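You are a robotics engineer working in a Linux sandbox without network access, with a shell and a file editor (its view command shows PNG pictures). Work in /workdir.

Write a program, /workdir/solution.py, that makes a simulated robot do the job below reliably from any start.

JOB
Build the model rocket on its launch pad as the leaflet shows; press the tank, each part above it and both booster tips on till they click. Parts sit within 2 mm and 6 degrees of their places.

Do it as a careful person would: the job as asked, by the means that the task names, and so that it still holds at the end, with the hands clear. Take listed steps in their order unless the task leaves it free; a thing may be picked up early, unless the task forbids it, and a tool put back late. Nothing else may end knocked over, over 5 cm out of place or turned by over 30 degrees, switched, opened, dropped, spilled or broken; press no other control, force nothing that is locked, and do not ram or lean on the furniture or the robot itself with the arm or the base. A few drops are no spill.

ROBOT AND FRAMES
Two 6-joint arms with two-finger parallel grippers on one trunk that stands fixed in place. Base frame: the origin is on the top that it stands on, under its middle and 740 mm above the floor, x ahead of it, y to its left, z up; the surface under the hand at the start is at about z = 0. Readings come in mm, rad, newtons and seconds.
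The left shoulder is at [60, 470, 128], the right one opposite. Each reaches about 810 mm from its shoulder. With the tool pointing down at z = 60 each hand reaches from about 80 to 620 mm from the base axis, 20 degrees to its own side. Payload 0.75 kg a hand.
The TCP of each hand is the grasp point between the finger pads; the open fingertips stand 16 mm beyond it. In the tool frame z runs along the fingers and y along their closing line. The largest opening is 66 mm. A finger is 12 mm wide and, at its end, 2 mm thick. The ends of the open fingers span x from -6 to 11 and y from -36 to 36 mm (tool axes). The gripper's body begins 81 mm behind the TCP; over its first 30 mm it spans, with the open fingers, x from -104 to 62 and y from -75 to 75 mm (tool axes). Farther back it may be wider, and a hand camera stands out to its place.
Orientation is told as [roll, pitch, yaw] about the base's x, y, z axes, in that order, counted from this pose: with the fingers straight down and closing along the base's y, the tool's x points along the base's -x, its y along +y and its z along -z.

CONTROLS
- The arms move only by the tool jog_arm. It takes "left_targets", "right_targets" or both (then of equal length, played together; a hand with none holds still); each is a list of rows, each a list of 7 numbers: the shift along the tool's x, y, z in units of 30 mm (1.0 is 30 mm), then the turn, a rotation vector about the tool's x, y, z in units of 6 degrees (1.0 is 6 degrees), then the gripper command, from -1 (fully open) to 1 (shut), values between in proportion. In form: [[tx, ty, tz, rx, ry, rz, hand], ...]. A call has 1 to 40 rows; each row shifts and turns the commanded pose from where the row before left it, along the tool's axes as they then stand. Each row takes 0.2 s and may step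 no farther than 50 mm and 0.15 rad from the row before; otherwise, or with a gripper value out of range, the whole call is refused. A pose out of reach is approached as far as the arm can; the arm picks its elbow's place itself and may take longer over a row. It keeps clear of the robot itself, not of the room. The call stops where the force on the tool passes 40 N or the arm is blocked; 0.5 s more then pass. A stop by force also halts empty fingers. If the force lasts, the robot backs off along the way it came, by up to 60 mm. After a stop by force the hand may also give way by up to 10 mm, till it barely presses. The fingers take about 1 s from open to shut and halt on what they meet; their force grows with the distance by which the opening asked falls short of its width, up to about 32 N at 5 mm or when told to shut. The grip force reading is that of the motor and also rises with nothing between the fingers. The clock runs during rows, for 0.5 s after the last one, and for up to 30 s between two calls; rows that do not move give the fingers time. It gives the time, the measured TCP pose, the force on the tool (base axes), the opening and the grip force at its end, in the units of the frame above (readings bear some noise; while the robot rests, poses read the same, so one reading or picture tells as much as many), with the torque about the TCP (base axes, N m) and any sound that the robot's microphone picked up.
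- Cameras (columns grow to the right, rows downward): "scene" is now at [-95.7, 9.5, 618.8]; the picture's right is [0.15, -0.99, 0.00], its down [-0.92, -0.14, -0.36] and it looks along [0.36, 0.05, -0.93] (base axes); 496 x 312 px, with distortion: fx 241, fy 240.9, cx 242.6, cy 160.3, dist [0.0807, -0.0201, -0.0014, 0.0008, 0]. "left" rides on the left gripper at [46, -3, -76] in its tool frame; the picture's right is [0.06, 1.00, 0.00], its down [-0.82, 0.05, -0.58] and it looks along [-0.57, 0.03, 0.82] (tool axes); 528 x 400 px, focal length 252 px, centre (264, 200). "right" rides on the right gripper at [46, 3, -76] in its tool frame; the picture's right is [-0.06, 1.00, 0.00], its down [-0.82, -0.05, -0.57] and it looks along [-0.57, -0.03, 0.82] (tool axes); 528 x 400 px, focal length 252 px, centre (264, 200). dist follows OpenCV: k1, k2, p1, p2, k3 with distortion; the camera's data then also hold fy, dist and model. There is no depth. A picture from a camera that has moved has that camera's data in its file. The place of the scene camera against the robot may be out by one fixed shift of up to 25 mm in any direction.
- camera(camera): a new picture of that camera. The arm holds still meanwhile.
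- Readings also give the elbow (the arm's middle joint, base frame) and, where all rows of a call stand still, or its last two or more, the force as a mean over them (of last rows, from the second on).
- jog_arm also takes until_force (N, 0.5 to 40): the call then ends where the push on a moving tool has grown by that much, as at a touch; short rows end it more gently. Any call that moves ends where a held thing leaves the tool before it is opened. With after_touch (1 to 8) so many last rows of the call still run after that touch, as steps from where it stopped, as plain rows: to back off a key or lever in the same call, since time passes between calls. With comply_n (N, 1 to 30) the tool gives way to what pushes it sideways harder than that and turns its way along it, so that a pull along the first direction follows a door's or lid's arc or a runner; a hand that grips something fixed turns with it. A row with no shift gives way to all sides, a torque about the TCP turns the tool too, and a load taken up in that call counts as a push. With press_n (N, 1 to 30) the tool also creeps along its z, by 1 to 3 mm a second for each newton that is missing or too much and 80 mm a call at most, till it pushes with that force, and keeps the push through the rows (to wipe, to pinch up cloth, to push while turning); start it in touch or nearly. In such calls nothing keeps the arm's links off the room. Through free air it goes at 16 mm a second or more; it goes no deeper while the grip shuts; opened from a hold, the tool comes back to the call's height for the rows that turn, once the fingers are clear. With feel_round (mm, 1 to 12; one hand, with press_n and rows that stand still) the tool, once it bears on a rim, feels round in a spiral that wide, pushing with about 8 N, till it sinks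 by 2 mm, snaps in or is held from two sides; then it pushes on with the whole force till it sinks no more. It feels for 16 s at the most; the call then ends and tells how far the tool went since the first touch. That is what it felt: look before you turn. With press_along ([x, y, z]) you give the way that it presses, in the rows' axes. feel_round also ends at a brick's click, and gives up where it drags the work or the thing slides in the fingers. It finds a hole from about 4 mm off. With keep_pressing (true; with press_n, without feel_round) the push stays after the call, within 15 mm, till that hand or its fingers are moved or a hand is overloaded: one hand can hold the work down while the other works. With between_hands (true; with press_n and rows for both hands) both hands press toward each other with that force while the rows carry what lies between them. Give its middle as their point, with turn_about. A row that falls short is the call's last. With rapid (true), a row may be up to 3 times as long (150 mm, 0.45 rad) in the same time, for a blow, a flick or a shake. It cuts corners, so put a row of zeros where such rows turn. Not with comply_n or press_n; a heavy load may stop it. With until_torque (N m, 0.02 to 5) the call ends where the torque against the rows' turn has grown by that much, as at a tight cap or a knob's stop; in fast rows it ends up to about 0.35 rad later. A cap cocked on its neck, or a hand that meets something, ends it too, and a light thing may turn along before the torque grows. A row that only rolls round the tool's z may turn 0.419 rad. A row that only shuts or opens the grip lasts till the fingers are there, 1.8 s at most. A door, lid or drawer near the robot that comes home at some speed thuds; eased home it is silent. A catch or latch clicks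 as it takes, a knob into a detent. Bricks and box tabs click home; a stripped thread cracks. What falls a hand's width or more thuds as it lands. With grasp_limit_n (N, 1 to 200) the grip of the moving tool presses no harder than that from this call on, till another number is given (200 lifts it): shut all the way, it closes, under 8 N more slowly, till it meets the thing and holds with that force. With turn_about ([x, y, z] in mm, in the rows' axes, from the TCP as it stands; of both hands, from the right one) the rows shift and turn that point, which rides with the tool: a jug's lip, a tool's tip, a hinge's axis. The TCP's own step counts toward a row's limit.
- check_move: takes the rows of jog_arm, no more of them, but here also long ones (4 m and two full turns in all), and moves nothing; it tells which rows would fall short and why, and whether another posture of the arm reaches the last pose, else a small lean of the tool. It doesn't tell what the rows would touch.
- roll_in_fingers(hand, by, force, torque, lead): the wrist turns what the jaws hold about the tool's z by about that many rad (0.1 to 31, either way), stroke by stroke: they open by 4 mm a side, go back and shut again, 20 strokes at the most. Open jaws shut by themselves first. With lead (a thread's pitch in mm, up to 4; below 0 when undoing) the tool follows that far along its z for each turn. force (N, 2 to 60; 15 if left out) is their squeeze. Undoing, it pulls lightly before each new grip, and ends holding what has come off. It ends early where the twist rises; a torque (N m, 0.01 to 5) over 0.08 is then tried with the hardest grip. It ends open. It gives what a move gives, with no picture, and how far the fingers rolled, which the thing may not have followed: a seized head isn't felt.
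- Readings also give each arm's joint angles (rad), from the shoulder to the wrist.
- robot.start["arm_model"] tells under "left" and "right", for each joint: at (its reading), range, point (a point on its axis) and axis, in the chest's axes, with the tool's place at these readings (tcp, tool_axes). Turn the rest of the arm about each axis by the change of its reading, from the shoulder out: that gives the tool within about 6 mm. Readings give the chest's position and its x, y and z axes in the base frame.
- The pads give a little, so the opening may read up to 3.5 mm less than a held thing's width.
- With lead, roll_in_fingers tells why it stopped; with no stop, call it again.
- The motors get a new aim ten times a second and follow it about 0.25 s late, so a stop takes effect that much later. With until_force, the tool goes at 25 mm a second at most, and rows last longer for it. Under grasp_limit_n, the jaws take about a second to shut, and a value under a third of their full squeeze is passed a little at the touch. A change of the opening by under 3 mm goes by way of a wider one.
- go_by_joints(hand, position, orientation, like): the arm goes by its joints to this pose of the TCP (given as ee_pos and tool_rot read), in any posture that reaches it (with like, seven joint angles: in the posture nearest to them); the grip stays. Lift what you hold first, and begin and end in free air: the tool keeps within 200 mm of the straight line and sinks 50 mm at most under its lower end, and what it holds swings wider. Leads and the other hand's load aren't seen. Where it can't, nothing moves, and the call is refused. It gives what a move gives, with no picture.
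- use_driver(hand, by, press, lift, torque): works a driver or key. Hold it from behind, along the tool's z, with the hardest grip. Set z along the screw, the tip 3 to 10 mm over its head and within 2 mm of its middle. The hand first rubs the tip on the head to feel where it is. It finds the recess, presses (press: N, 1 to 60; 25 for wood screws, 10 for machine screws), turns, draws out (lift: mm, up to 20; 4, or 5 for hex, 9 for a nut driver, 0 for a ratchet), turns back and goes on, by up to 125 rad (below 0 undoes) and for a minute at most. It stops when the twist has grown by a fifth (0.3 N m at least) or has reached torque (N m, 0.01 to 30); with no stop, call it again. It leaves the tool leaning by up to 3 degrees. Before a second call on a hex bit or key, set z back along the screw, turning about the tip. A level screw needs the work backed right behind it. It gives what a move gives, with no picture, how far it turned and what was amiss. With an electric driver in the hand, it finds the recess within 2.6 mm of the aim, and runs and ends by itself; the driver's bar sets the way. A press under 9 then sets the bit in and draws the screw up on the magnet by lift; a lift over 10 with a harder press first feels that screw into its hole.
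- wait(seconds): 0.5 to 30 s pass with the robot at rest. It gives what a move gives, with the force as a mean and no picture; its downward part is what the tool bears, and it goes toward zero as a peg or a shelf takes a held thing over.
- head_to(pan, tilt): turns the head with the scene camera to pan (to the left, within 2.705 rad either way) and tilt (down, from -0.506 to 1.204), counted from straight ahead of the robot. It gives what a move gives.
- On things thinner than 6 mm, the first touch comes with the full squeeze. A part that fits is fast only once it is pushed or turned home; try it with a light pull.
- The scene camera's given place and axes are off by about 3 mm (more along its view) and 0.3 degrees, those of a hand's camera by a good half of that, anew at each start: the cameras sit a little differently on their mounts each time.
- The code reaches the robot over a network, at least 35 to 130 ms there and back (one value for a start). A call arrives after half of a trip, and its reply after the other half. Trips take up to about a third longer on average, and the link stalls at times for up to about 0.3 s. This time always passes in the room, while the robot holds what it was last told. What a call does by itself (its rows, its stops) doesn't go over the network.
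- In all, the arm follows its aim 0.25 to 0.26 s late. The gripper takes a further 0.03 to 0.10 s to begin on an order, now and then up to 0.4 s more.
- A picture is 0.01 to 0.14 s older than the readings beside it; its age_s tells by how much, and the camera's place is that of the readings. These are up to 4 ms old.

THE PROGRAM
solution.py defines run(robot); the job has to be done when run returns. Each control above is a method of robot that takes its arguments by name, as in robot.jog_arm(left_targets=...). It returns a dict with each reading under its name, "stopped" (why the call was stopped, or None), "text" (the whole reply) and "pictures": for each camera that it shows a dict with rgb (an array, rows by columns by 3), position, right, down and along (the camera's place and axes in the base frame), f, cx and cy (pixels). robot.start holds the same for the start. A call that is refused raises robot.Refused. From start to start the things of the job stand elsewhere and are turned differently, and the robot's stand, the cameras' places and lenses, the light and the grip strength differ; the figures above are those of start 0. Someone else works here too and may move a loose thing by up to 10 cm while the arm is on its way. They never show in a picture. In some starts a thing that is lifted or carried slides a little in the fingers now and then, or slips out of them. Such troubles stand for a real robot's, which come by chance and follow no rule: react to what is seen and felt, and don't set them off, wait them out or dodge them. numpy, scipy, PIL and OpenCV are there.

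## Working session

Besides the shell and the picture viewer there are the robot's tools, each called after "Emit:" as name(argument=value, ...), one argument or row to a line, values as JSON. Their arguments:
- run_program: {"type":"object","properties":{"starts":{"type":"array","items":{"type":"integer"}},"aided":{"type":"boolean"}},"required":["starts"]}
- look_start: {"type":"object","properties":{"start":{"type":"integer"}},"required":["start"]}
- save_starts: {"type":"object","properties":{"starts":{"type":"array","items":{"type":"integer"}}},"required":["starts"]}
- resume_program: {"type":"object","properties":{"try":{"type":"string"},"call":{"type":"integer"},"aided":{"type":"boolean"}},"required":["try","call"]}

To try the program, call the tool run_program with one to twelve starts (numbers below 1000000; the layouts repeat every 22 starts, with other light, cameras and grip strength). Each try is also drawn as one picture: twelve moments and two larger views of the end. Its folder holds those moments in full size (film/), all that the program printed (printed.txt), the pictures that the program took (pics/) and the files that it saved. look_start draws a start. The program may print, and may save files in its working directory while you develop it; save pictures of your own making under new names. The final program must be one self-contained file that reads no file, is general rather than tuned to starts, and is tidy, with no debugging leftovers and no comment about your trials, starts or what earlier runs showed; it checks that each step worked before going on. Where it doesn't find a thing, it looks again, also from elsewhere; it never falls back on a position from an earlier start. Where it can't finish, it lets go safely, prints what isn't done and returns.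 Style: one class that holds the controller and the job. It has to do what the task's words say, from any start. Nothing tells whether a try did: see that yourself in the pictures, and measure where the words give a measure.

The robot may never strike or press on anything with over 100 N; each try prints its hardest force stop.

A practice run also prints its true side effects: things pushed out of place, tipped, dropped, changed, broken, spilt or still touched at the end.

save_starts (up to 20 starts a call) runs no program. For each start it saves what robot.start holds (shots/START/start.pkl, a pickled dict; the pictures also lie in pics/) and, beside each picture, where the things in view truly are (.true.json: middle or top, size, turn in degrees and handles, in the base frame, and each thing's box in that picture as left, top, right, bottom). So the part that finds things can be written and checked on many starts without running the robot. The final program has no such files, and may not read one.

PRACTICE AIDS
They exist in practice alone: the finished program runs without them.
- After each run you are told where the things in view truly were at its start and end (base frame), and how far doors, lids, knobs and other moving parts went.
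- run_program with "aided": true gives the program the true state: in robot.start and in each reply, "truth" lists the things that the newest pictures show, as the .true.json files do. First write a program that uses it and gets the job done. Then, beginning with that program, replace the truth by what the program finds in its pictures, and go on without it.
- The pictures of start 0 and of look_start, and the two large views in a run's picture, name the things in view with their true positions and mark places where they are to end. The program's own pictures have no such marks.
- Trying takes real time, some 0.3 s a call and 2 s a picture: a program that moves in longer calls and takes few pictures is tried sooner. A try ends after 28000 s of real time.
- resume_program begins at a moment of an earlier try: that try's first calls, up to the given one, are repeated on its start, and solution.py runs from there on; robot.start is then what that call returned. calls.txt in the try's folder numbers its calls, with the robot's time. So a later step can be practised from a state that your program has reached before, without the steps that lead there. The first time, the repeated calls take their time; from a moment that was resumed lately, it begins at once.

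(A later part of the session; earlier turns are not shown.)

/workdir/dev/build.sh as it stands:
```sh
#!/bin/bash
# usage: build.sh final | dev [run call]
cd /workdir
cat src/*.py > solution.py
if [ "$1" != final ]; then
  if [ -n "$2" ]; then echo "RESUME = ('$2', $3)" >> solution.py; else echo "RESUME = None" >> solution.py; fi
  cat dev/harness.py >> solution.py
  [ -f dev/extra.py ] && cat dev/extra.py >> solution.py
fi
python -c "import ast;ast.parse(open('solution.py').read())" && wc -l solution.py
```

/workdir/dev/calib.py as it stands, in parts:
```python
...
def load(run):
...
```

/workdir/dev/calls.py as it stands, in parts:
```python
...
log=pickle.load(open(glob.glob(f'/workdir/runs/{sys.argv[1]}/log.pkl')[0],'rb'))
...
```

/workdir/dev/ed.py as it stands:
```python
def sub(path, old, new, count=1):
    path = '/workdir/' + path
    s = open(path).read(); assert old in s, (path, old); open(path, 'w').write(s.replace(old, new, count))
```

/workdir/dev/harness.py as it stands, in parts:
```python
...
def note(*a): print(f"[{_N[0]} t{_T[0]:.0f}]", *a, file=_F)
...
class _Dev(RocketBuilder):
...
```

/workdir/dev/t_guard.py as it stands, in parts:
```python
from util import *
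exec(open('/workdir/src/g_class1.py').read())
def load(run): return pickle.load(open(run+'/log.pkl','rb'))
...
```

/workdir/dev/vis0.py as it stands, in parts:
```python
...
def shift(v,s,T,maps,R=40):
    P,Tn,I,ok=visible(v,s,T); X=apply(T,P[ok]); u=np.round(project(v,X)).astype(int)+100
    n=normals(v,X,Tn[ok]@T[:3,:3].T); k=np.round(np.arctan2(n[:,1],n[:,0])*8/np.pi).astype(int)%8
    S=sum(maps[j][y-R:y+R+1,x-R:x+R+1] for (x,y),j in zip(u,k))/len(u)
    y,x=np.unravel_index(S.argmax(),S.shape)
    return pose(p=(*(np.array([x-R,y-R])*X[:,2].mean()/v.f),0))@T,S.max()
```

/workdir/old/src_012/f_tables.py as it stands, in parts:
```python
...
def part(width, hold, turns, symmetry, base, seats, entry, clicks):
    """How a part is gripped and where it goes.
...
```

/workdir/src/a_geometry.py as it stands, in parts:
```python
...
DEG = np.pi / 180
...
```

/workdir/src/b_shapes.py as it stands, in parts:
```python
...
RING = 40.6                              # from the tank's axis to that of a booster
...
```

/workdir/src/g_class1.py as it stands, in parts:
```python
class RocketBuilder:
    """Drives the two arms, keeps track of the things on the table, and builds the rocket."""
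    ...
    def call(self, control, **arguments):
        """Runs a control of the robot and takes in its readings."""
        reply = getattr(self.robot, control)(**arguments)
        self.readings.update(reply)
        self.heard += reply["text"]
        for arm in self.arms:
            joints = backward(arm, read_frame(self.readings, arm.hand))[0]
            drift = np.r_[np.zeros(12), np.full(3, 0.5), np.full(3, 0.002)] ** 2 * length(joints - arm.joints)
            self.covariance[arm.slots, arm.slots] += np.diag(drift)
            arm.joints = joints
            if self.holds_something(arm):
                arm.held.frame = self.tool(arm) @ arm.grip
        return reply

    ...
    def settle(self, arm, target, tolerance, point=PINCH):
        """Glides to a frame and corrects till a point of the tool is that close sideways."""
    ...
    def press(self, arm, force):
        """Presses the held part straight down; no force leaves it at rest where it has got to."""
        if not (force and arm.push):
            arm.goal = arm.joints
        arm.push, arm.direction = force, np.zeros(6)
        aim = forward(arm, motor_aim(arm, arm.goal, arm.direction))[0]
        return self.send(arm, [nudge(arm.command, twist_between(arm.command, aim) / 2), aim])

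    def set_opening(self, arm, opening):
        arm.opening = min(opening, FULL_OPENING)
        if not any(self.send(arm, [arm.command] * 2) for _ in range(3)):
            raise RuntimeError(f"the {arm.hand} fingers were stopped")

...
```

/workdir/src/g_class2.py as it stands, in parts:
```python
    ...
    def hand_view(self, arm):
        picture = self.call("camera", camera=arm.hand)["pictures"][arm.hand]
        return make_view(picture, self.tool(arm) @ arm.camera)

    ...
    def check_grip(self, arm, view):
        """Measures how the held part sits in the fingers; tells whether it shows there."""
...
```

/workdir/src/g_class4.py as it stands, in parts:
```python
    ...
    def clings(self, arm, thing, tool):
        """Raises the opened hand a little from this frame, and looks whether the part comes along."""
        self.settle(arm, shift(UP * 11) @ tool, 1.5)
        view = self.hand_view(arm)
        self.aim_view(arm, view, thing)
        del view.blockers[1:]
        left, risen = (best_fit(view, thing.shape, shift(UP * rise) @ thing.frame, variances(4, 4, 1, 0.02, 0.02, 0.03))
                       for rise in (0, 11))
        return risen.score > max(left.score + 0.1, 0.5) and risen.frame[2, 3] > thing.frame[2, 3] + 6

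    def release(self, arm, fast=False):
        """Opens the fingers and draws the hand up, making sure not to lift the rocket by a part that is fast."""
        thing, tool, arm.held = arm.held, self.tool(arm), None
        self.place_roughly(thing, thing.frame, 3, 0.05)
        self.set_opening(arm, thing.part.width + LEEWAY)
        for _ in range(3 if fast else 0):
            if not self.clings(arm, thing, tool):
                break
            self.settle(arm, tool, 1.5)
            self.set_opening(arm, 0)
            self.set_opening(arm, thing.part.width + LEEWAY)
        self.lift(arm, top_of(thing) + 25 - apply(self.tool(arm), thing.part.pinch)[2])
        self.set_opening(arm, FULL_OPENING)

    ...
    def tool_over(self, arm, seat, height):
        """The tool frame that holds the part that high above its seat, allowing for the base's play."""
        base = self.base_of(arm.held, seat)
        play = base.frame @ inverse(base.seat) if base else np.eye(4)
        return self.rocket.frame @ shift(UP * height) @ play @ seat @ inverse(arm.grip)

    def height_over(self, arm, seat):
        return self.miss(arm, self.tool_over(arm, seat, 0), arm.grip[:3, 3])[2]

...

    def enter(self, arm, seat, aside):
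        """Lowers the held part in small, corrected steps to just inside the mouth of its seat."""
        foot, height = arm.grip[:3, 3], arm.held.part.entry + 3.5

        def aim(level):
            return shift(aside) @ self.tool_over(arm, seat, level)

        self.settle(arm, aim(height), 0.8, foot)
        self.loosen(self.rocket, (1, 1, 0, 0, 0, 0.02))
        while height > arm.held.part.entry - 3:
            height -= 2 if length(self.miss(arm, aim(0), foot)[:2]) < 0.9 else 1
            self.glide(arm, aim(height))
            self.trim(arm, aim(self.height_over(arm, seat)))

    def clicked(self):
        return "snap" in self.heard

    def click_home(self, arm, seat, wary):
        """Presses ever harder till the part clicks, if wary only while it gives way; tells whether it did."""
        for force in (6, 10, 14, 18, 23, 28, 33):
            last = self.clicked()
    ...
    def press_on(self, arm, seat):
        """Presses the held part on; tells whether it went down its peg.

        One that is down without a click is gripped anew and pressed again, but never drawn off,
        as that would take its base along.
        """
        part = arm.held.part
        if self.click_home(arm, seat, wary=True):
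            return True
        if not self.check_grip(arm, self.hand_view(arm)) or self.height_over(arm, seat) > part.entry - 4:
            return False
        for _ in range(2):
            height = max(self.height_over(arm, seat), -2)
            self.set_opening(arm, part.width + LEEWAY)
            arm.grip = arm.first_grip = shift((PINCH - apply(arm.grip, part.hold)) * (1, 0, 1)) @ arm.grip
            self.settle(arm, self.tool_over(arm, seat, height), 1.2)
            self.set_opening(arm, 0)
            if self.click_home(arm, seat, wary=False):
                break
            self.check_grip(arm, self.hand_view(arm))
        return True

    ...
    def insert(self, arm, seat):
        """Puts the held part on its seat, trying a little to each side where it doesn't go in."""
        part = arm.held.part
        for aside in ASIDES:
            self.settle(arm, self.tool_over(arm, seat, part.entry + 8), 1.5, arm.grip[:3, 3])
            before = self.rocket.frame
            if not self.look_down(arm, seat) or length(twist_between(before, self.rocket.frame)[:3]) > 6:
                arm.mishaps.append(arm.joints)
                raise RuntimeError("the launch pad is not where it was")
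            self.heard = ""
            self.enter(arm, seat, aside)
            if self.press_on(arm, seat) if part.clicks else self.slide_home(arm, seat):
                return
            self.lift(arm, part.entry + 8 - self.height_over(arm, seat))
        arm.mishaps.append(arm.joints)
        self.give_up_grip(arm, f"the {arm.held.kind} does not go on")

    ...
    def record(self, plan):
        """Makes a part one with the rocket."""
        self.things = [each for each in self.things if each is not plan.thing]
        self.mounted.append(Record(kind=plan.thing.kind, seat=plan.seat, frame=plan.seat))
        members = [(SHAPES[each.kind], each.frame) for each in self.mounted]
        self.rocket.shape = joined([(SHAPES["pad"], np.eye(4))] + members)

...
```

```bash
cd /workdir; cat dev/harness.py; cat dev/extra.py; cat dev/fake.py; cat dev/ed.py; ls runs | tail -30; grep -rh "heard" runs/030*/calls.txt | head -20
```

```text
# ======== dev harness (not part of the final program)
import pickle as _pk, time as _time, traceback as _tb, copy as _copy, os as _os
np.set_printoptions(suppress=True, linewidth=200, precision=2)
_LOG = []; _N = [0]; _F = open("trace.txt", "w", buffering=1); _T = [0.0]
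def note(*a): print(f"[{_N[0]} t{_T[0]:.0f}]", *a, file=_F)
_print = print
def print(*a, **k):
    if "file" in k: return _print(*a, **k)
    note(*a)
    if not str(a[0]).startswith(" "): _print(*a)
class _Proxy:
    def __init__(s, r): s._r = r; s.start = r.start; s.Refused = r.Refused
    def __getattr__(s, name):
        def f(**k):
            try: o = getattr(s._r, name)(**k)
            except s._r.Refused as e:
                _N[0] += 1; note("REFUSED", name, str(e)[:300]); raise
            _N[0] += 1; _T[0] = o.get("time", _T[0])
            if name == "check_move":
                if "fall short" in o["text"]: note("  check_move", o["text"][:200])
                return o
            d = dict(o)
            if "pictures" in d: d["pictures"] = {c: {**p, "rgb": cv2.imencode(".png", p["rgb"])[1]} for c, p in d["pictures"].items()}
            _LOG.append(("call", _N[0], name, k, d))
            extra = [l for l in o["text"].split("\n") if any(w in l for w in ("heard", "out of reach", "stopp", "left the", "slip"))]
            if o.get("truth") and name == "camera":
                _LOG.append(("truth", _N[0], o["truth"]))
                if k["camera"] == "scene":
                    for t in o["truth"]:
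                        if t.get("tilt", 0) > 3: note("   TRUTH", t["name"], t["centre"], "tilt", t["tilt"], "yaw", t["yaw"])
            if o.get("stopped") or extra: note("!", name, o.get("stopped"), [l[:250] for l in extra])
            return o
        return f
_C = []; _FITS = []; _is_good = is_good; _best_fit = best_fit
def best_fit(view, shape, expected, covariance):
    fit = _best_fit(view, shape, expected, covariance); _FITS.append(fit); del _FITS[:-4]
    _C.append(f"{fit.score:.2f}/{fit.matched:.0f}/{colour_share(view, shape, fit.frame):.2f}"); return fit
def _deg(T): return np.r_[T[:3, 3], rotvec(T[:3, :3]) / DEG].round(1)
class _Dev(RocketBuilder):
    def _rec(s, what, arm, view, thing, ok, **k):
        _LOG.append(("fit", _N[0], what, dict(kind=thing.kind, mounted=[(m.kind, m.frame.copy()) for m in s.mounted], frame=thing.frame.copy(), cam=s.tool(arm) @ arm.camera, tool=s.tool(arm), hand=arm.hand, width=s.width(arm), ok=ok, joints=arm.joints, errors=arm.errors, fit=s.__dict__.get("_fit"), cam0=view.frame.copy(), held=None if arm.held is None else (arm.held.kind, arm.grip.copy()), **k)))
    def absorb(s, arm, thing, fit):
        s._fit = fit; s._inn = twist_between(thing.frame, fit.frame) * [1, 1, 1, 1 / DEG, 1 / DEG, 1 / DEG]
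        RocketBuilder.absorb(s, arm, thing, fit)
    def locate(s, arm, view, thing, *a, **k):
        _C.clear(); s._inn = None; t = _time.process_time(); before = thing.frame
        ok = RocketBuilder.locate(s, arm, view, thing, *a, **k)
        note("  locate", arm.hand[0], thing.kind, ok, middle_of(thing).round(1), "tilt %.0f az %.0f yaw %.0f" % (np.arccos(min(thing.frame[2, 2], 1)) / DEG, np.arctan2(thing.frame[1, 2], thing.frame[0, 2]) / DEG * is_fallen(thing.frame), yaw_between(np.eye(4), thing.frame) / DEG), "moved %.1f" % length(thing.frame[:3, 3] - before[:3, 3]), "inn", None if s._inn is None else s._inn.round(1), *(_C[:5] if len(_C) < 6 else [c[2:4] for c in _C]), "best %.2f" % s._fit.score if ok else "", "%.1fs" % (_time.process_time() - t))
        s._rec("locate", arm, view, thing, ok); return ok
    def check_grip(s, arm, view, *a, **k):
        _C.clear(); thing = arm.held; g = arm.grip
        ok = RocketBuilder.check_grip(s, arm, view, *a, **k)
        h = PARTS[thing.kind].hold
        note("  grip", thing.kind, ok, "w", s.width(arm), "hold", (apply(arm.grip, h) - PINCH).round(1), "axis", (arm.grip[:2, 2] / DEG).round(1), "chg", (apply(arm.grip, (0, 0, 0)) - apply(g, (0, 0, 0))).round(1), (rotvec(arm.grip[:3, :3] @ g[:3, :3].T) / DEG).round(1), *_C)
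        s._rec("grip", arm, view, thing, ok); return ok
    def settle(s, arm, target, tolerance, point=PINCH):
        n = _N[0]; r = RocketBuilder.settle(s, arm, target, tolerance, point)
        note("  settle", tolerance, _N[0] - n, (apply(s.tool(arm), point) - apply(target, point)).round(1), "bias", (arm.bias * 1000).round()); return r
    def height_over(s, arm, seat):
        m = s.miss(arm, s.tool_over(arm, seat, 0), arm.grip[:3, 3])
        if s.__dict__.get("_last") != _N[0]: note("  ins", arm.held.kind, arm.push, m.round(1), (twist_between(s.tool_over(arm, seat, 0), s.tool(arm))[3:] / DEG).round(1), s.readings[f"{arm.hand}_wrist_force"])
        s._last = _N[0]; return RocketBuilder.height_over(s, arm, seat)
    def enter(s, arm, seat, aside):
        note(" enter", arm.held.kind, aside); s._seat = seat; return RocketBuilder.enter(s, arm, seat, aside)
    def clings(s, arm, thing, tool):
        _C.clear(); _FITS.clear(); r = RocketBuilder.clings(s, arm, thing, tool)
        note("  clings", thing.kind, r, "w", s.width(arm), "rise %.1f" % ((s.tool(arm) @ arm.grip)[2, 3] - thing.frame[2, 3]), *_C, *[(f.frame[:3, 3] - thing.frame[:3, 3]).round(1) for f in _FITS]); return r
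    def click_home(s, arm, seat, wary):
        r = RocketBuilder.click_home(s, arm, seat, wary); note(" click", arm.held.kind, r, "%.1f" % s.height_over(arm, seat)); return r
    def slide_home(s, arm, seat):
        r = RocketBuilder.slide_home(s, arm, seat); note(" slide", arm.held.kind, r, "%.1f" % s.height_over(arm, seat)); return r
    def inspect(s, arm, thing, seat):
        try: return RocketBuilder.inspect(s, arm, thing, seat)
        finally: note(" inspect", thing.kind, (twist_between(s.rocket.frame @ seat, thing.frame) * [1, 1, 1, 1 / DEG, 1 / DEG, 1 / DEG]).round(1))
    def seek(s, view, thing, *a):
        lost, b = thing.lost, middle_of(thing); RocketBuilder.seek(s, view, thing, *a)
        note(" seek", thing.kind, "lost" if lost else "vacated", b.round(), "->", middle_of(thing).round(), "yaw %.0f" % (yaw_between(np.eye(4), thing.frame) / DEG))
    def set_down(s, arm):
        note(" set_down", arm.held.kind); return RocketBuilder.set_down(s, arm)
    def free_spot(s, arm):
        r = landing(arm.held.part, arm.held.shape, arm.grip); note(" landing tilt %.0f lean %.0f" % (np.arccos(min(r[2, 2], 1)) / DEG, np.arctan2(-arm.grip[0, 2], -arm.grip[2, 2]) / DEG)); return RocketBuilder.free_spot(s, arm)
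    def plan(s, kind, *a, **k):
        t = _time.process_time(); p = RocketBuilder.plan(s, kind, *a, **k)
        if p.cost < np.inf: note("plan", kind, p.arm.hand, "cost %.1f" % p.cost, "at", p.thing.frame[:3, 3].round(), "lean", round(np.arctan2(-p.grasp[2, 0], -p.grasp[2, 2]) / DEG), "regrip" * p.regrip, "%.1fs" % (_time.process_time() - t))
        else: note("plan", kind, "inf")
        return p
    def _dump(s):
        st = {k: v for k, v in s.__dict__.items() if k not in ("robot", "readings", "setbacks") and not k.startswith("_")}
        if s.scene: st["scene"] = Record(image=s.scene.image.astype(np.float16))
        _pk.dump(st, open(f"state_{_N[0]}.pkl", "wb"))
    def survey(s):
        if not any(a.held for a in s.arms) and s.__dict__.get("_dumped") != _N[0]: s._dump()
        s._dumped = _N[0]; return RocketBuilder.survey(s)
    def mount(s, kind, *a, **k):
        note("==== step", len(s.mounted), kind, "cpu %.0f" % _time.process_time())
        return RocketBuilder.mount(s, kind, *a, **k)
def run(robot):
    cv2.setNumThreads(1); r = _Proxy(robot)
    if RESUME:
        b = _Dev.__new__(_Dev); b.__dict__.update(_pk.load(open(f"/workdir/runs/{RESUME[0]}/state_{RESUME[1]}.pkl", "rb"))); b.robot = r; b.setbacks = (RuntimeError, ValueError, cv2.error, r.Refused); _N[0] = RESUME[1]
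        b.readings = {}
        for e in _pk.load(open(f"/workdir/runs/{RESUME[0]}/log.pkl", "rb")):
            if e[0] == "call" and e[1] <= RESUME[1]: b.readings.update(e[4])
        _LOG.append(("call", _N[0], "resume", {}, {k: v for k, v in b.readings.items() if k != "pictures"}))
        if b.scene: b.scene.image = b.scene.image.astype(np.float32)
        for t in b.things: t.part = PARTS.get(t.kind)
        for t in b.things: t.shape = joined([(SHAPES["pad"], np.eye(4))] + [(SHAPES[m.kind], m.frame) for m in b.mounted]) if t is b.rocket and b.mounted else SHAPES[t.kind]
    else: b = _Dev(r)
    try:
        if RESUME:
            all(b.mount(k) for k in [k for k, p in PARTS.items() for _ in p.seats][len(b.mounted):]); [b.withdraw(a) for a in b.arms]
        else: b.build()
    except Exception: note(_tb.format_exc()); _print(_tb.format_exc()[-150:])
    finally:
        note("errors", *[(a.errors * np.r_[np.full(12, 1 / DEG), 1, 1, 1, np.full(3, 1 / DEG)]).round(1) for a in b.arms], "cpu %.0f" % _time.process_time())
        _pk.dump(_LOG, open("log.pkl", "wb"))
# ---- dev: some clicks go unheard, and some parts are not let go at the first opening
_mode = [None]; _tricked = set()
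def _m(s):
    if _mode[0] is None: _mode[0] = int(abs(s.robot.start["left_ee_pos"][0]) * 10) % 2; note("MODE", _mode[0])
    return (_mode[0] + len(s.mounted)) % 2
_clicked = _Dev.clicked; _clings = _Dev.clings; _open = _Dev.set_opening; _release = _Dev.release; _skip = [0]
_Dev.clicked = lambda s: _clicked(s) and not _m(s)
def _rel(s, arm, fast=False):
    _skip[0] = fast and not _m(s); return _release(s, arm, fast)
def _op(s, arm, opening):
    if _skip[0]: _skip[0] = 0; note(" CLING TRICK"); return
    return _open(s, arm, opening)
_Dev.release = _rel; _Dev.set_opening = _op
# offline dry run: ideal robot, returns the start's pictures
import sys,pickle,os
os.makedirs('/tmp/fake',exist_ok=True); os.chdir('/tmp/fake')
exec(open('/workdir/solution.py').read())
class Fake:
    Refused=ValueError
    def __init__(s,n):
        s.start=pickle.load(open(f'/workdir/shots/{n}/start.pkl','rb')); s.T={h:read_frame(s.start,h) for h in('left','right')}; s.o={k:v for k,v in s.start.items() if k!='pictures'}
        s.o['text']='snap'
    def rd(s):
        for h,T in s.T.items(): s.o[h+'_ee_pos']=T[:3,3].tolist(); s.o[h+'_tool_rot']=Rotation.from_matrix(T[:3,:3]@TOOL_DOWN).as_euler('xyz').tolist()
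        return dict(s.o)
    def jog_arm(s,**k):
        for h in s.T:
            for r in k.get(h+'_targets',[]):
                s.T[h]=s.T[h]@pose(rot(np.array(r[3:6])*6*DEG),np.array(r[:3])*30); s.o['time']+=.2
                s.o[h+'_grip_width']=(1-r[6])*33 if r[6]<.99 else CUR[0].part.width-1
        return s.rd()
    def go_by_joints(s,hand,position,orientation,like=None): s.T[hand]=pose(Rotation.from_euler('xyz',orientation).as_matrix()@TOOL_DOWN,position); return s.rd()
    def check_move(s,**k): return dict(text='every row is in reach')
    def head_to(s,**k): return s.rd()
    def camera(s,camera): return dict(text='',pictures={camera:s.start['pictures'][camera]})
CUR=[None]
if __name__=='__main__':
    def loc(s,arm,view,thing,*a,**k):
        if thing.part: CUR[0]=thing
        return True
    _Dev.locate=loc; _Dev.check_grip=lambda *a,**k:True; _Dev.refit=lambda *a,**k:None
    motor_aim=lambda arm,joints,direction: joints
    run(Fake(int(sys.argv[1])))
def sub(path, old, new, count=1):
    path = '/workdir/' + path
    s = open(path).read(); assert old in s, (path, old); open(path, 'w').write(s.replace(old, new, count))
023_start54
023_start55
023_start61
023_start62
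023_start63
023_start75
023_start78
023_start80
023_start94
024_start35
025_start35
026_start102
026_start67
026_start68
026_start69
026_start73
026_start74
026_start79
026_start81
026_start82
026_start83
026_start88
026_start92
027_start67
028_start67
029_start67
030_start102
030_start35
030_start60
030_start67
```

```bash
cd /workdir; ls runs/030_start35; grep -h "heard" runs/030*/trace.txt | sed 's/^\[[0-9 t]*\]//' | sort | uniq -c | sort -rn | head -20; grep -n "pop" runs/*/trace.txt | head; grep -n "step 9" runs/030_start35/trace.txt
```

```text
calls.txt
film.png
log.pkl
printed.txt
solution.py
state_101.pkl
state_137.pkl
state_173.pkl
state_209.pkl
state_219.pkl
state_290.pkl
state_3.pkl
state_327.pkl
state_364.pkl
state_403.pkl
state_471.pkl
state_515.pkl
state_52.pkl
state_584.pkl
trace.txt
     24  ! jog_arm None ['heard: snap']
      4  No click was heard from the tip, but it was pressed hard and sits on its seat.
      2  No click was heard from the upper stage, but it was pressed hard and sits on its seat.
      2  No click was heard from the tank, but it was pressed hard and sits on its seat.
      2  No click was heard from the nose, but it was pressed hard and sits on its seat.
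      2  No click was heard from the adapter, but it was pressed hard and sits on its seat.
      1  ! jog_arm None ['heard: pop']
runs/030_start35/trace.txt:416:[565 t760] ! jog_arm None ['heard: pop']
290:[403 t560] ==== step 9 tip cpu 88
```

```bash
cd /workdir; awk '/==== step 9/,/==== step 10/' runs/030_start35/trace.txt | cut -c1-200
```

```text
[403 t560] ==== step 9 tip cpu 88
[406 t565] plan tip left cost 1.9 at [ 240. -134.    0.] lean 20  1.4s
[409 t573]   locate l tip True [ 240.6 -135.8   14.9] tilt 0 az -0 yaw 0 moved 1.6 inn [ 0.5 -1.6 -0.   0.  -0.   0. ] 0.86/40/1.00 best 0.86 0.3s
[413 t577]   locate l tip True [ 240.8 -135.9   14.9] tilt 0 az -0 yaw -0 moved 0.1 inn [ 0.1  0.2 -0.7 -0.   0.  -0.1] 0.87/41/1.00 best 0.87 0.3s
[414 t579]   settle 2.5 1 [ 1.  -0.9  1.1] bias [-0. -2.  6. -0. -3.  0.]
[415 t580]   settle 1.5 1 [-0.4  0.2 -1. ] bias [ 1.  1. -1. -2.  5.  1.]
[416 t580]   locate l tip True [ 240.8 -136.1   14.9] tilt 0 az -0 yaw 0 moved 0.2 inn [ 0.1 -0.2  0.3  0.1  0.   0.1] 0.86/41/1.00 best 0.86 0.3s
[422 t588]   grip tip True w 25.7 hold [-1.3 -0.4 -1. ] axis [-19.9  -0.1] chg [0.1 0.  0.6] [-0.2  0.1  0.4] 0.87/23/1.00 0.87/23/1.00
[422 t588]   locate l pad True [236.8  44.2  74. ] tilt 0 az -0 yaw -34 moved 0.7 inn [ 0.7 -2.2 -0.2  0.3 -0.1  1.3] 0.79/508/0.94 best 0.79 0.7s
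[424 t592]   settle 1.5 1 [-0.6 -1.3  1.7] bias [-0.  2.  1.  3.  2. -6.]
[425 t592]   grip tip True w 25.7 hold [-1.3 -0.4 -0.9] axis [-19.7   0.1] chg [0.  0.  0.1] [ 0.1 -0.1 -0.2] 0.84/22/0.99 0.84/22/0.99
[425 t592]   locate l pad True [236.8  44.2  74.1] tilt 0 az -0 yaw -34 moved 0.0 inn [-0.3  1.   0.7  0.2  0.2 -0. ] 0.74/415/0.97 best 0.74 0.6s
[425 t592]  enter tip [0. 0. 0.]
[429 t598]   settle 0.8 4 [-0.2 -0.8  1.8] bias [ 4. 13.  7. -3.  7.  1.]
[430 t599]   ins tip 0 [-0.3 -0.5 11.7] [-0.1  0.1  0.2] [-1.5, 0.5, 11.7]
[431 t600]   ins tip 0 [ 0.1 -0.7 11.2] [-0.2  0.1  0.1] [-3.1, 0.5, 13.8]
[432 t601]   ins tip 0 [ 0.1 -0.8 10.8] [-0.4 -0.  -0. ] [-2.0, -0.6, 16.9]
[433 t602]   ins tip 0 [ 0.1 -0.8 10.7] [-0.5 -0.2 -0.2] [-2.8, 0.4, 18.4]
[434 t603]   ins tip 6 [-0.4  0.5 10.4] [-0.2 -0.1 -0.1] [-1.3, 2.1, 8.9]
[435 t604]   ins tip 10 [-0.9  2.2 10.1] [ 0.3 -0.1 -0.1] [-0.5, -0.6, 12.0]
[436 t605]   ins tip 0 [-2.2  6.7  3.8] [ 1.9  0.4 -0.1] [-1.9, 2.3, -2.1]
[436 t605]  click tip False 3.8
[437 t605]   grip tip True w 25.3 hold [-1.1 -0.4  1. ] axis [-3.  -0.1] chg [-3.   0.1  2.5] [ -0.2 -17.1   0.1] 0.61/16/0.99 0.80/19/1.00
[437 t605]   ins tip 0 [0.2 4.  2.3] [-10.9 -10.9  -0.3] [-1.9, 2.3, -2.1]
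[441 t610]   settle 1.2 3 [ 0.   1.  -1.1] bias [ 1.  3. -2. -1.  1.  3.]
[443 t613]   ins tip 6 [-0.7  1.   1.5] [0.3 0.2 0. ] [1.3, -3.5, 4.3]
[444 t614]   ins tip 10 [-0.8  1.3  1.3] [0.4 0.2 0. ] [0.3, -0.4, 8.3]
[445 t615]   ins tip 14 [-0.8  1.4  0.6] [0.4 0.2 0. ] [2.0, -4.9, 12.1]
[446 t616]   ins tip 18 [-2.7  2.4 -0.5] [0.7 0.6 0.1] [0.1, -1.3, 16.3]
[447 t617]   ins tip 23 [-2.5  2.7 -1.9] [0.9 0.6 0. ] [-0.4, 0.8, 17.7]
[448 t618]   ins tip 28 [-2.5  3.5 -1.8] [1.  0.6 0. ] [-1.5, 1.9, 20.7]
[449 t619]   ins tip 33 [-2.5  3.7 -1.9] [1.  0.6 0. ] [-2.1, 3.0, 25.1]
[450 t620]   ins tip 0 [-2.9  3.8 -1.9] [ 1.1  0.7 -0.1] [0.3, -1.0, 1.2]
[450 t620]  click tip False -1.9
[451 t620]   grip tip True w 25.5 hold [ 0.5 -0.3  0.2] axis [ 4.2 -0.3] chg [-0.8  0.1  0.2] [-0.2 -7.2 -0. ] 0.64/16/1.00 0.83/20/1.00
[451 t620]   ins tip 0 [-2.2  3.2 -2.1] [-4.3 -4.2 -0. ] [0.3, -1.0, 1.2]
[454 t624]   settle 1.2 2 [ 0.4  1.  -0.5] bias [-1.  3. -5. -0. -2. -3.]
[456 t626]   ins tip 6 [ 1.3  0.9 -2. ] [ 0.2 -0.   0.4] [1.4, -2.9, 5.3]
[457 t628]   ins tip 10 [ 1.4  1.  -2.1] [ 0.2 -0.   0.4] [-0.3, -1.8, 8.2]
[458 t629]   ins tip 14 [ 1.4  1.3 -2.3] [ 0.4 -0.   0.4] [-0.3, 0.8, 11.8]
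[459 t630]   ins tip 18 [ 1.7  1.6 -2.7] [ 0.4 -0.1  0.6] [1.6, -0.9, 16.5]
[460 t631]   ins tip 23 [ 1.7  2.  -2.9] [ 0.5 -0.   0.7] [0.2, 0.0, 21.9]
[461 t632]   ins tip 28 [ 1.8  2.2 -3. ] [ 0.5 -0.1  0.8] [-0.4, 2.7, 22.5]
[462 t633]   ins tip 33 [ 1.9  2.3 -3.1] [ 0.5 -0.1  0.8] [-2.8, 5.2, 27.2]
[463 t634]   ins tip 0 [ 1.6  2.2 -2.9] [ 0.6 -0.   0.9] [-3.0, 6.3, -4.1]
[463 t634]  click tip False -2.9
[464 t634]   grip tip True w 25.7 hold [ 2.2  0.3 -4.9] axis [11.  -0.1] chg [ 0.9  0.6 -5.1] [ 0.1 -6.8  0.1] 0.71/16/1.00 0.77/20/1.00
[466 t636]   settle 1.5 1 [-0.3 -0.4  0.3] bias [-1.  2. -3. -0. -4.  0.]
[467 t636]   clings tip False w 40.8 rise 11.3 0.85/35/1.00 0.48/24/1.00 [-1.4 -1.1 -0.3] [-2.7  0.2 11. ]
[471 t641]   locate l pad True [236.8  44.3  74.1] tilt 0 az -0 yaw -36 moved 0.1 inn [-0.3  0.7  0.8 -0.1 -0.2 -2. ] 0.78/591/0.98 best 0.78 0.9s
[471 t641]   locate l tip True [203.   69.5 135. ] tilt 1 az -0 yaw 24 moved 2.8 inn [-1.2  1.8  2.4  0.4  0.7 -0. ] 0.83/38/1.00 best 0.83 0.1s
[471 t641] No click was heard from the tip, but it was pressed hard and sits on its seat.
[471 t641]  inspect tip [-1.1  1.6  2.1  0.4  0.6  0. ]
[471 t641] ==== step 10 adapter cpu 99
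```

```bash
cd /workdir; cp -r src old/src_030; mv dev/extra.py dev/extra_deaf.py; cd dev; cat > /tmp/e1.py <<'EOF'
from ed import sub
sub('src/g_class1.py', '''        self.heard += reply["text"]
''', '''        self.heard += reply["text"].partition("heard:")[2]
''')
sub('src/g_class4.py', '''        return risen.score > max(left.score + 0.1, 0.5) and''', '''        return risen.score > max(left.score, 0.5) and''')
sub('src/g_class4.py', '''    def clicked(self):
        return "snap" in self.heard
''', '''    def clicked(self):
        return self.heard.rfind("snap") > self.heard.rfind("pop")

    def popped_off(self):
        return "pop" in self.heard and not self.clicked()
''')
sub('src/g_class4.py', '''        """Opens the fingers and draws the hand up, making sure not to lift the rocket by a part that is fast."""
''', '''        """Opens the fingers and draws the hand up.

        A part that is to be fast is pressed and let go once more if it clings to a finger or pops off.
        """
''')
sub('src/g_class4.py', '''            if not self.clings(arm, thing, tool):
                break
            self.settle(arm, tool, 1.5)
            self.set_opening(arm, 0)
''', '''            if not (self.clings(arm, thing, tool) or self.popped_off()):
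                break
            self.settle(arm, tool, 1.5)
            self.set_opening(arm, 0)
            for force in (10, 18, 0):
                self.press(arm, force)
''')
sub('src/g_class4.py', '''        finally:
            if clicked:
                self.record(plan)
''', '''        finally:
            clicked = clicked and self.clicked()
            if clicked:
                self.record(plan)
''')
sub('src/g_class4.py', '''    def enter(self, arm, seat, aside):
''', '''    def hover(self, arm, seat, height):
        """Brings the held part that high above its seat; a booster's tip keeps clear of the tank's rim."""
        berth = self.rocket.frame[:3, :2] @ seat[:2, 3] / RING * (3 if arm.held.kind == "tip" else 0)
        self.settle(arm, shift(berth) @ self.tool_over(arm, seat, height), 1.5, arm.grip[:3, 3])

    def enter(self, arm, seat, aside):
''')
sub('src/g_class4.py', '''        self.settle(arm, aim(height), 0.8, foot)
''', '''        if arm.held.kind == "tip":
            self.hover(arm, seat, height)
        self.settle(arm, aim(height), 0.8, foot)
''')
sub('src/g_class4.py', '''            self.settle(arm, self.tool_over(arm, seat, part.entry + 8), 1.5, arm.grip[:3, 3])
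''', '''            self.hover(arm, seat, part.entry + 8)
''')
sub('src/g_class4.py', '''        One that is down without a click is gripped anew and pressed again, but never drawn off,
        as that would take its base along.
''', '''        One that is down and upright without a click is gripped anew and pressed again, but never
        drawn off, as that would take its base along.
''')
sub('src/g_class4.py', '''        if not self.check_grip(arm, self.hand_view(arm)) or self.height_over(arm, seat) > part.entry - 4:
            return False
''', '''        straight = self.check_grip(arm, self.hand_view(arm)) and arm.held.frame[2, 2] > np.cos(10 * DEG)
        if not straight or self.height_over(arm, seat) > part.entry - 4:
            return False
''')
EOF
PYTHONPATH=. python /tmp/e1.py; sed -i "s/s.o\['text'\]='snap'/s.o['text']='heard: snap'/" fake.py
python - <<'EOF'
import pickle
L=pickle.load(open('/workdir/runs/030_start35/log.pkl','rb')) if False else None
EOF
sed -n 1,40p calls.py; grep -n "snap" ../runs/030_start35/calls.txt | head -3; cat t_rim.py
```

```text
# calls.py RUN a b : prints calls a..b
import pickle,sys,glob,numpy as np
np.set_printoptions(suppress=True,precision=2,linewidth=200)
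log=pickle.load(open(glob.glob(f'/workdir/runs/{sys.argv[1]}/log.pkl')[0],'rb'))
a,b=int(sys.argv[2]),int(sys.argv[3])
for e in log:
    if e[0]=='call' and a<=e[1]<=b:
        k,d=e[3],e[4]
        h='left' if 'left_targets' in k or k.get('hand')=='left' or k.get('camera')=='left' else 'right'
        rows=k.get(h+'_targets')
        print(e[1],e[2],h,len(rows) if rows else '', 't',d.get('time'),d.get(h+'_ee_pos'),'F',d.get(h+'_wrist_force'),'w',d.get(h+'_grip_width'),d.get(h+'_gripper_force'),np.array(d.get(h+'_joint angles',[])))
        if '-t' in sys.argv: print(d['text'])
import glob,re,numpy as np
n=0
for run in sorted(glob.glob('/workdir/runs/0[123]*_*')):
    if run.split('/')[-1]<'014': continue
    try: L=open(run+'/trace.txt').read().split('\n')
    except Exception: continue
    seen=0
    for i,l in enumerate(L):
        if 'enter tip' in l:
            seen+=1
            if seen>3: break
            n+=1; j=i+1; hs=[]; fz=[]
            while j<len(L) and 'click tip' not in L[j] and 'Setback' not in L[j]:
                m=re.search(r'ins tip (\d+) \[(.*?)\] \[.*?\] \[(.*?)\]',L[j])
                if m: hs.append((int(m[1]),float(m[2].split()[2]),float(m[3].split(',')[2])))
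                j+=1
            free=[h for h in hs[:-1] if h[0]==0]
            fin=float(L[j].split()[-1]) if 'click tip' in L[j] else 99
            if free and (max(h[2] for h in free)>10 or free[-1][1]>8 or abs(fin)>2.5): print(run[-11:],L[i][:6],L[i+1].split('settle')[-1][:26],[(h[1],h[2]) for h in free],L[j].split('click tip')[-1])
print(n)
```

```bash
cd /workdir/dev; python calls.py 030_start35 565 565 -t | tail -8; cat ../runs/*/trace.txt | grep -o "heard: [a-z, ]*" | sort | uniq -c; sed -n 400,430p ../runs/030_start35/trace.txt | cut -c1-170
```

```text
right_gripper_force: 0.1
right_joint angles: [1.265, 0.524, 0.0, 1.016, -0.056, 1.356, 0.073]
right_elbow: [122.4, -278.7, 357.1]
right joints allow a turn about the tool's z of: [2.967, -3.142]
chest position: [-0.1, 0.0, 128.0]
chest axes: [[1.0, 0.0, 0.0], [0.0, 1.0, 0.0], [0.0, 0.0, 1.0]]
head pan, tilt: [0.002, 1.201]
heard: pop
      1 heard: pop
    439 heard: snap
      4 heard: thud
[550 t742]   ins upper stage 0 [-1.6 -4.  -8.9] [-1.6  1.  -0.1] [0.5, 3.7, 0.1]
[550 t742]  click upper stage False -8.9
[551 t742]   grip upper stage True w 36.2 hold [ -1.2  -1.2 -10. ] axis [-16.3   0. ] chg [-2.7 -0.1 -9.3] [ 0.  -3.6 -0. ] 0.52/61/1.00 0.84/107/0.99 0.84/107/0.99 0.84/
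[551 t742]   ins upper stage 0 [-1.6 -4.4  0.7] [ 1.7 -0.4 -0. ] [0.5, 3.7, 0.1]
[554 t747]   settle 1.2 2 [ 0.7 -0.7 -1.6] bias [-0. -0. -1.  3. -0. -1.]
[556 t749]   ins upper stage 6 [-0.4  0.6 -0.9] [ 0.   0.2 -0.1] [2.0, 5.4, 6.6]
[557 t750]   ins upper stage 10 [-0.6 -0.2 -0.9] [-0.2  0.4 -0.1] [-0.3, -1.0, 5.6]
[558 t752]   ins upper stage 14 [-0.6 -0.2 -0.9] [-0.2  0.4 -0.1] [-0.8, -2.9, 9.7]
[559 t753]   ins upper stage 18 [-0.8 -0.6 -1. ] [-0.2  0.5  0. ] [-1.5, -5.7, 11.6]
[560 t754]   ins upper stage 23 [-1.5 -1.3 -1. ] [-0.3  0.7 -0. ] [-2.2, -7.2, 15.0]
[561 t755]   ins upper stage 28 [-1.4 -1.3 -2.2] [-0.3  0.7 -0.1] [2.1, 5.6, 23.9]
[562 t756]   ins upper stage 33 [-1.7 -2.  -9.3] [-1.2  1.1 -0.1] [5.0, 11.6, 28.3]
[563 t757]   ins upper stage 0 [-1.4 -1.7 -9.2] [-1.1  1.  -0.2] [0.7, -0.6, 0.3]
[563 t757]  click upper stage False -9.2
[564 t757]   grip upper stage True w 36.4 hold [ -0.8  -1.2 -10. ] axis [-13.8   0.4] chg [-1.6 -0.1 -9.8] [ 0.3 -2.6 -0.4] 0.47/54/1.00 0.83/110/1.00 0.83/109/1.00 0.83/
[564 t757]   ins upper stage 0 [-1.6 -2.7  0.6] [ 1.1 -0.3  0.1] [0.7, -0.6, 0.3]
[565 t760] ! jog_arm None ['heard: pop']
[567 t762]   settle 1.2 2 [-0.3  0.  -0.4] bias [-2.  2. -7.  4.  4. -1.]
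[568 t763] ! jog_arm None ['heard: snap']
[569 t764]   ins upper stage 6 [ 0.1  0.1 -0. ] [-0.1  0.1 -0.1] [-1.0, -3.9, 2.2]
[570 t765]   ins upper stage 10 [ 0.1  0.1 -0. ] [-0.1  0.1 -0.1] [2.3, 6.6, 11.0]
[571 t766]   ins upper stage 14 [ 0.1 -0.1  0. ] [-0.1  0.1 -0.1] [0.3, 1.7, 11.1]
[572 t767]   ins upper stage 18 [ 0.  -0.1  0. ] [-0.1  0.1 -0.1] [0.2, -2.3, 13.1]
[573 t768]   ins upper stage 23 [ 0.1 -0.2  0. ] [-0.1  0.2 -0.2] [-0.5, -2.8, 16.7]
[574 t769]   ins upper stage 28 [-0.2 -0.5 -0. ] [-0.2  0.3 -0.2] [-2.0, -5.3, 21.3]
[575 t770]   ins upper stage 33 [-0.8 -1.2 -0.2] [-0.3  0.5 -0.2] [-1.3, -4.4, 24.5]
[576 t771]   ins upper stage 0 [-1.  -0.6 -8.6] [-1.1  0.8 -0.3] [4.1, 16.1, 1.7]
[576 t771]  click upper stage False -8.6
[577 t771]   grip upper stage True w 36.6 hold [-0.2 -1.1 -9.2] axis [-12.    0.8] chg [-0.8  0.  -9. ] [ 0.3 -1.8 -0.3] 0.45/53/1.00 0.83/116/1.00 0.83/116/1.00 0.83/116
[579 t775]   settle 1.5 1 [ 0.5 -0.1 -0.6] bias [-1.  2. -7.  4.  4. -1.]
[580 t775]   clings upper stage False w 51.8 rise 10.4 0.83/132/1.00 0.48/70/0.55 [1.2 1.7 0. ] [ 1.2  2.2 10. ]
```

```bash
cd /workdir; cat > dev/extra.py <<'EOF'
# ---- dev: the first try with each tip comes down too near to the tank
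_hovers = {}
def _hover(s, arm, seat, height):
    k = len(s.mounted); _hovers[k] = _hovers.get(k, 0) + 1
    if arm.held.kind != "tip" or _hovers[k] > 2: return RocketBuilder.hover(s, arm, seat, height)
    note(" RIM TRICK")
    berth = s.rocket.frame[:3, :2] @ seat[:2, 3] / RING * -2.5
    s.settle(arm, shift(berth) @ s.tool_over(arm, seat, height + (3 if _hovers[k] == 1 else 1.5)), 1.5, arm.grip[:3, 3])
_Dev.hover = _hover
EOF
dev/build.sh dev; cd dev; timeout 500 python fake.py 3 | tail; grep -c "" /tmp/fake/trace.txt; grep -n "TRICK" /tmp/fake/trace.txt
```

```text
1963 solution.py
The rocket is built.
552
362:[334 t236]  RIM TRICK
366:[336 t237]  RIM TRICK
405:[370 t256]  RIM TRICK
409:[372 t257]  RIM TRICK
```

Emit:
run_program(
  starts=[35,104,106,110],
)

```text
start 35: the program ran to its end; ended at 690 s after 555 calls; force stops 0; side effects: none; picture: runs/031_start35/film.png
truly, at the start (base frame, mm): launch pad middle [234.0, 47.0, 18.0], turned -36.0 degrees; tail section middle [-2.0, -147.0, 36.0], turned 16.0 degrees; fin middle [69.0, 279.0, 32.0], turned -32.0 degrees; fin middle [45.0, 240.0, 32.0], turned -32.0 degrees; fin middle [21.0, 201.0, 32.0], turned -32.0 degrees; fin middle [-3.0, 162.0, 32.0], turned -32.0 degrees; booster middle [168.0, 245.0, 48.0], turned -162.0 degrees; booster middle [264.0, 230.0, 48.0], turned -149.0 degrees; fuel tank middle [178.0, -229.0, 34.0], turned 125.0 degrees; booster tip middle [236.0, -135.0, 15.0], turned 6.0 degrees; booster tip middle [315.0, 219.0, 15.0], turned 175.0 degrees; stage adapter middle [292.0, -270.0, 16.0], turned -44.0 degrees; upper stage middle [124.0, -131.0, 25.0], turned 12.0 degrees; nose cone middle [83.0, -206.0, 24.0], turned 133.0 degrees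; leaflet middle [485.0, 25.0, 133.0], turned -90.0 degrees; booster stand middle [244.0, 345.0, 18.0], turned -90.0 degrees
truly, at the end (base frame, mm): launch pad middle [233.0, 46.0, 18.0], turned -36.0 degrees; tail section middle [233.0, 46.0, 52.0], turned -36.0 degrees; fin middle [191.0, 39.0, 49.0], turned -171.0 degrees; fin middle [240.0, 5.0, 49.0], turned -81.0 degrees; fin middle [226.0, 88.0, 49.0], turned 99.0 degrees; booster middle [266.0, 23.0, 78.0], turned 40.0 degrees; booster middle [200.0, 70.0, 78.0], turned 38.0 degrees; fuel tank middle [233.0, 46.0, 110.0], turned 144.0 degrees; booster tip middle [266.0, 22.0, 134.0], turned -112.0 degrees; booster tip middle [200.0, 70.0, 133.0], turned 8.0 degrees; stage adapter middle [233.0, 46.0, 150.0], turned 103.0 degrees; upper stage middle [233.0, 46.0, 181.0], turned 9.0 degrees; nose cone middle [233.0, 46.0, 220.0], turned 112.0 degrees; booster stand middle [244.0, 345.0, 18.0], turned -90.0 degrees; fin rack middle [35.0, 227.0, 8.0], turned -122.0 degrees
The rocket is built.

start 104: the program ran to its end; ended at 711 s after 613 calls; force stops 0; side effects: none; picture: runs/031_start104/film.png
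truly, at the start (base frame, mm): launch pad middle [174.0, -15.0, 18.0], turned -87.0 degrees; tail section middle [209.0, -300.0, 36.0], turned 12.0 degrees; fin middle [100.0, 249.0, 32.0], turned -12.0 degrees; fin middle [90.0, 204.0, 32.0], turned -12.0 degrees; fin middle [81.0, 159.0, 32.0], turned -12.0 degrees; fin middle [72.0, 114.0, 32.0], turned -12.0 degrees; booster middle [185.0, 324.0, 48.0], turned -176.0 degrees; booster middle [114.0, 356.0, 48.0], turned 37.0 degrees; fuel tank middle [228.0, -399.0, 34.0], turned -14.0 degrees; booster tip middle [86.0, -224.0, 15.0], turned 26.0 degrees; booster tip middle [404.0, 259.0, 15.0], turned 120.0 degrees; stage adapter middle [1.0, -96.0, 16.0], turned -81.0 degrees; upper stage middle [357.0, -318.0, 25.0], turned -121.0 degrees; nose cone middle [217.0, -200.0, 24.0], turned 17.0 degrees; booster stand middle [244.0, 245.0, 18.0], turned -90.0 degrees; leaflet middle [449.0, -17.0, 133.0], turned -74.0 degrees
truly, at the end (base frame, mm): launch pad middle [174.0, -15.0, 18.0], turned -87.0 degrees; tail section middle [174.0, -15.0, 52.0], turned 93.0 degrees; fin middle [202.0, 16.0, 49.0], turned 48.0 degrees; fin middle [143.0, 13.0, 49.0], turned 138.0 degrees; fin middle [146.0, -47.0, 49.0], turned -132.0 degrees; booster middle [176.0, -56.0, 78.0], turned 140.0 degrees; booster middle [172.0, 25.0, 78.0], turned 5.0 degrees; fuel tank middle [174.0, -15.0, 110.0], turned 93.0 degrees; booster tip middle [176.0, -56.0, 134.0], turned 3.0 degrees; booster tip middle [173.0, 25.0, 133.0], turned 56.0 degrees; stage adapter middle [174.0, -15.0, 150.0], turned 15.0 degrees; upper stage middle [174.0, -15.0, 181.0], turned -84.0 degrees; nose cone middle [174.0, -15.0, 220.0], turned 36.0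 degrees; booster stand middle [244.0, 245.0, 18.0], turned -90.0 degrees; fin rack middle [85.0, 191.0, 8.0], turned -101.0 degrees
Setback: the tail is not where it was.
The rocket is built.

start 106: the program ran to its end; ended at 712 s after 583 calls; force stops 0; side effects: none; picture: runs/031_start106/film.png
truly, at the start (base frame, mm): launch pad middle [146.0, 1.0, 18.0], turned -89.0 degrees; tail section middle [213.0, -214.0, 36.0], turned -138.0 degrees; fin middle [85.0, 268.0, 32.0], turned 13.0 degrees; fin middle [95.0, 224.0, 32.0], turned 13.0 degrees; fin middle [106.0, 179.0, 32.0], turned 13.0 degrees; fin middle [116.0, 134.0, 32.0], turned 13.0 degrees; booster middle [317.0, 172.0, 48.0], turned 89.0 degrees; booster middle [185.0, 215.0, 48.0], turned 90.0 degrees; fuel tank middle [301.0, 64.0, 34.0], turned 61.0 degrees; booster tip middle [293.0, -153.0, 15.0], turned -118.0 degrees; booster tip middle [348.0, 237.0, 15.0], turned -83.0 degrees; stage adapter middle [47.0, -242.0, 16.0], turned 166.0 degrees; upper stage middle [166.0, -352.0, 25.0], turned 68.0 degrees; nose cone middle [302.0, -264.0, 24.0], turned -113.0 degrees; leaflet middle [500.0, 61.0, 133.0], turned -90.0 degrees; booster stand middle [244.0, 245.0, 18.0], turned -90.0 degrees
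truly, at the end (base frame, mm): launch pad middle [146.0, 2.0, 18.0], turned -89.0 degrees; tail section middle [146.0, 1.0, 52.0], turned -89.0 degrees; fin middle [116.0, 31.0, 49.0], turned 135.0 degrees; fin middle [117.0, -29.0, 49.0], turned -134.0 degrees; fin middle [175.0, 32.0, 49.0], turned 46.0 degrees; booster middle [146.0, -39.0, 78.0], turned 44.0 degrees; booster middle [145.0, 42.0, 78.0], turned 44.0 degrees; fuel tank middle [146.0, 1.0, 110.0], turned 90.0 degrees; booster tip middle [146.0, -39.0, 133.0], turned -82.0 degrees; booster tip middle [146.0, 42.0, 134.0], turned -166.0 degrees; stage adapter middle [146.0, 1.0, 150.0], turned 74.0 degrees; upper stage middle [146.0, 1.0, 181.0], turned -154.0 degrees; nose cone middle [146.0, 1.0, 220.0], turned -67.0 degrees; booster stand middle [244.0, 245.0, 18.0], turned -90.0 degrees; fin rack middle [98.0, 208.0, 8.0], turned -76.0 degrees
The rocket is built.

start 110: the program ran to its end; ended at 648 s after 560 calls; force stops 0; side effects: none; picture: runs/031_start110/film.png
truly, at the start (base frame, mm): launch pad middle [139.0, -16.0, 18.0], turned -91.0 degrees; tail section middle [155.0, -255.0, 36.0], turned -50.0 degrees; fin middle [77.0, 248.0, 32.0], turned -1.0 degrees; fin middle [76.0, 202.0, 32.0], turned -1.0 degrees; fin middle [76.0, 156.0, 32.0], turned -1.0 degrees; fin middle [75.0, 110.0, 32.0], turned -1.0 degrees; booster middle [252.0, 135.0, 48.0], turned 26.0 degrees; booster middle [-43.0, 296.0, 48.0], turned -6.0 degrees; fuel tank middle [27.0, -206.0, 34.0], turned -91.0 degrees; booster tip middle [317.0, 248.0, 15.0], turned -132.0 degrees; booster tip middle [318.0, 155.0, 15.0], turned -142.0 degrees; stage adapter middle [305.0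, -47.0, 16.0], turned -56.0 degrees; upper stage middle [243.0, -130.0, 25.0], turned 90.0 degrees; nose cone middle [167.0, -378.0, 24.0], turned 14.0 degrees; leaflet middle [489.0, 84.0, 133.0], turned -91.0 degrees; booster stand middle [244.0, 245.0, 18.0], turned -90.0 degrees
truly, at the end (base frame, mm): launch pad middle [139.0, -16.0, 18.0], turned -91.0 degrees; tail section middle [139.0, -16.0, 52.0], turned -91.0 degrees; fin middle [169.0, 13.0, 49.0], turned 44.0 degrees; fin middle [110.0, 14.0, 49.0], turned 134.0 degrees; fin middle [108.0, -45.0, 49.0], turned -136.0 degrees; booster middle [140.0, 25.0, 78.0], turned -26.0 degrees; booster middle [138.0, -56.0, 78.0], turned 23.0 degrees; fuel tank middle [139.0, -16.0, 110.0], turned 89.0 degrees; booster tip middle [140.0, 25.0, 133.0], turned 162.0 degrees; booster tip middle [138.0, -56.0, 133.0], turned 172.0 degrees; stage adapter middle [139.0, -16.0, 150.0], turned -76.0 degrees; upper stage middle [139.0, -16.0, 181.0], turned 104.0 degrees; nose cone middle [139.0, -16.0, 220.0], turned -32.0 degrees; booster stand middle [244.0, 245.0, 18.0], turned -90.0 degrees; fin rack middle [75.0, 187.0, 8.0], turned -91.0 degrees
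The rocket is built.
```

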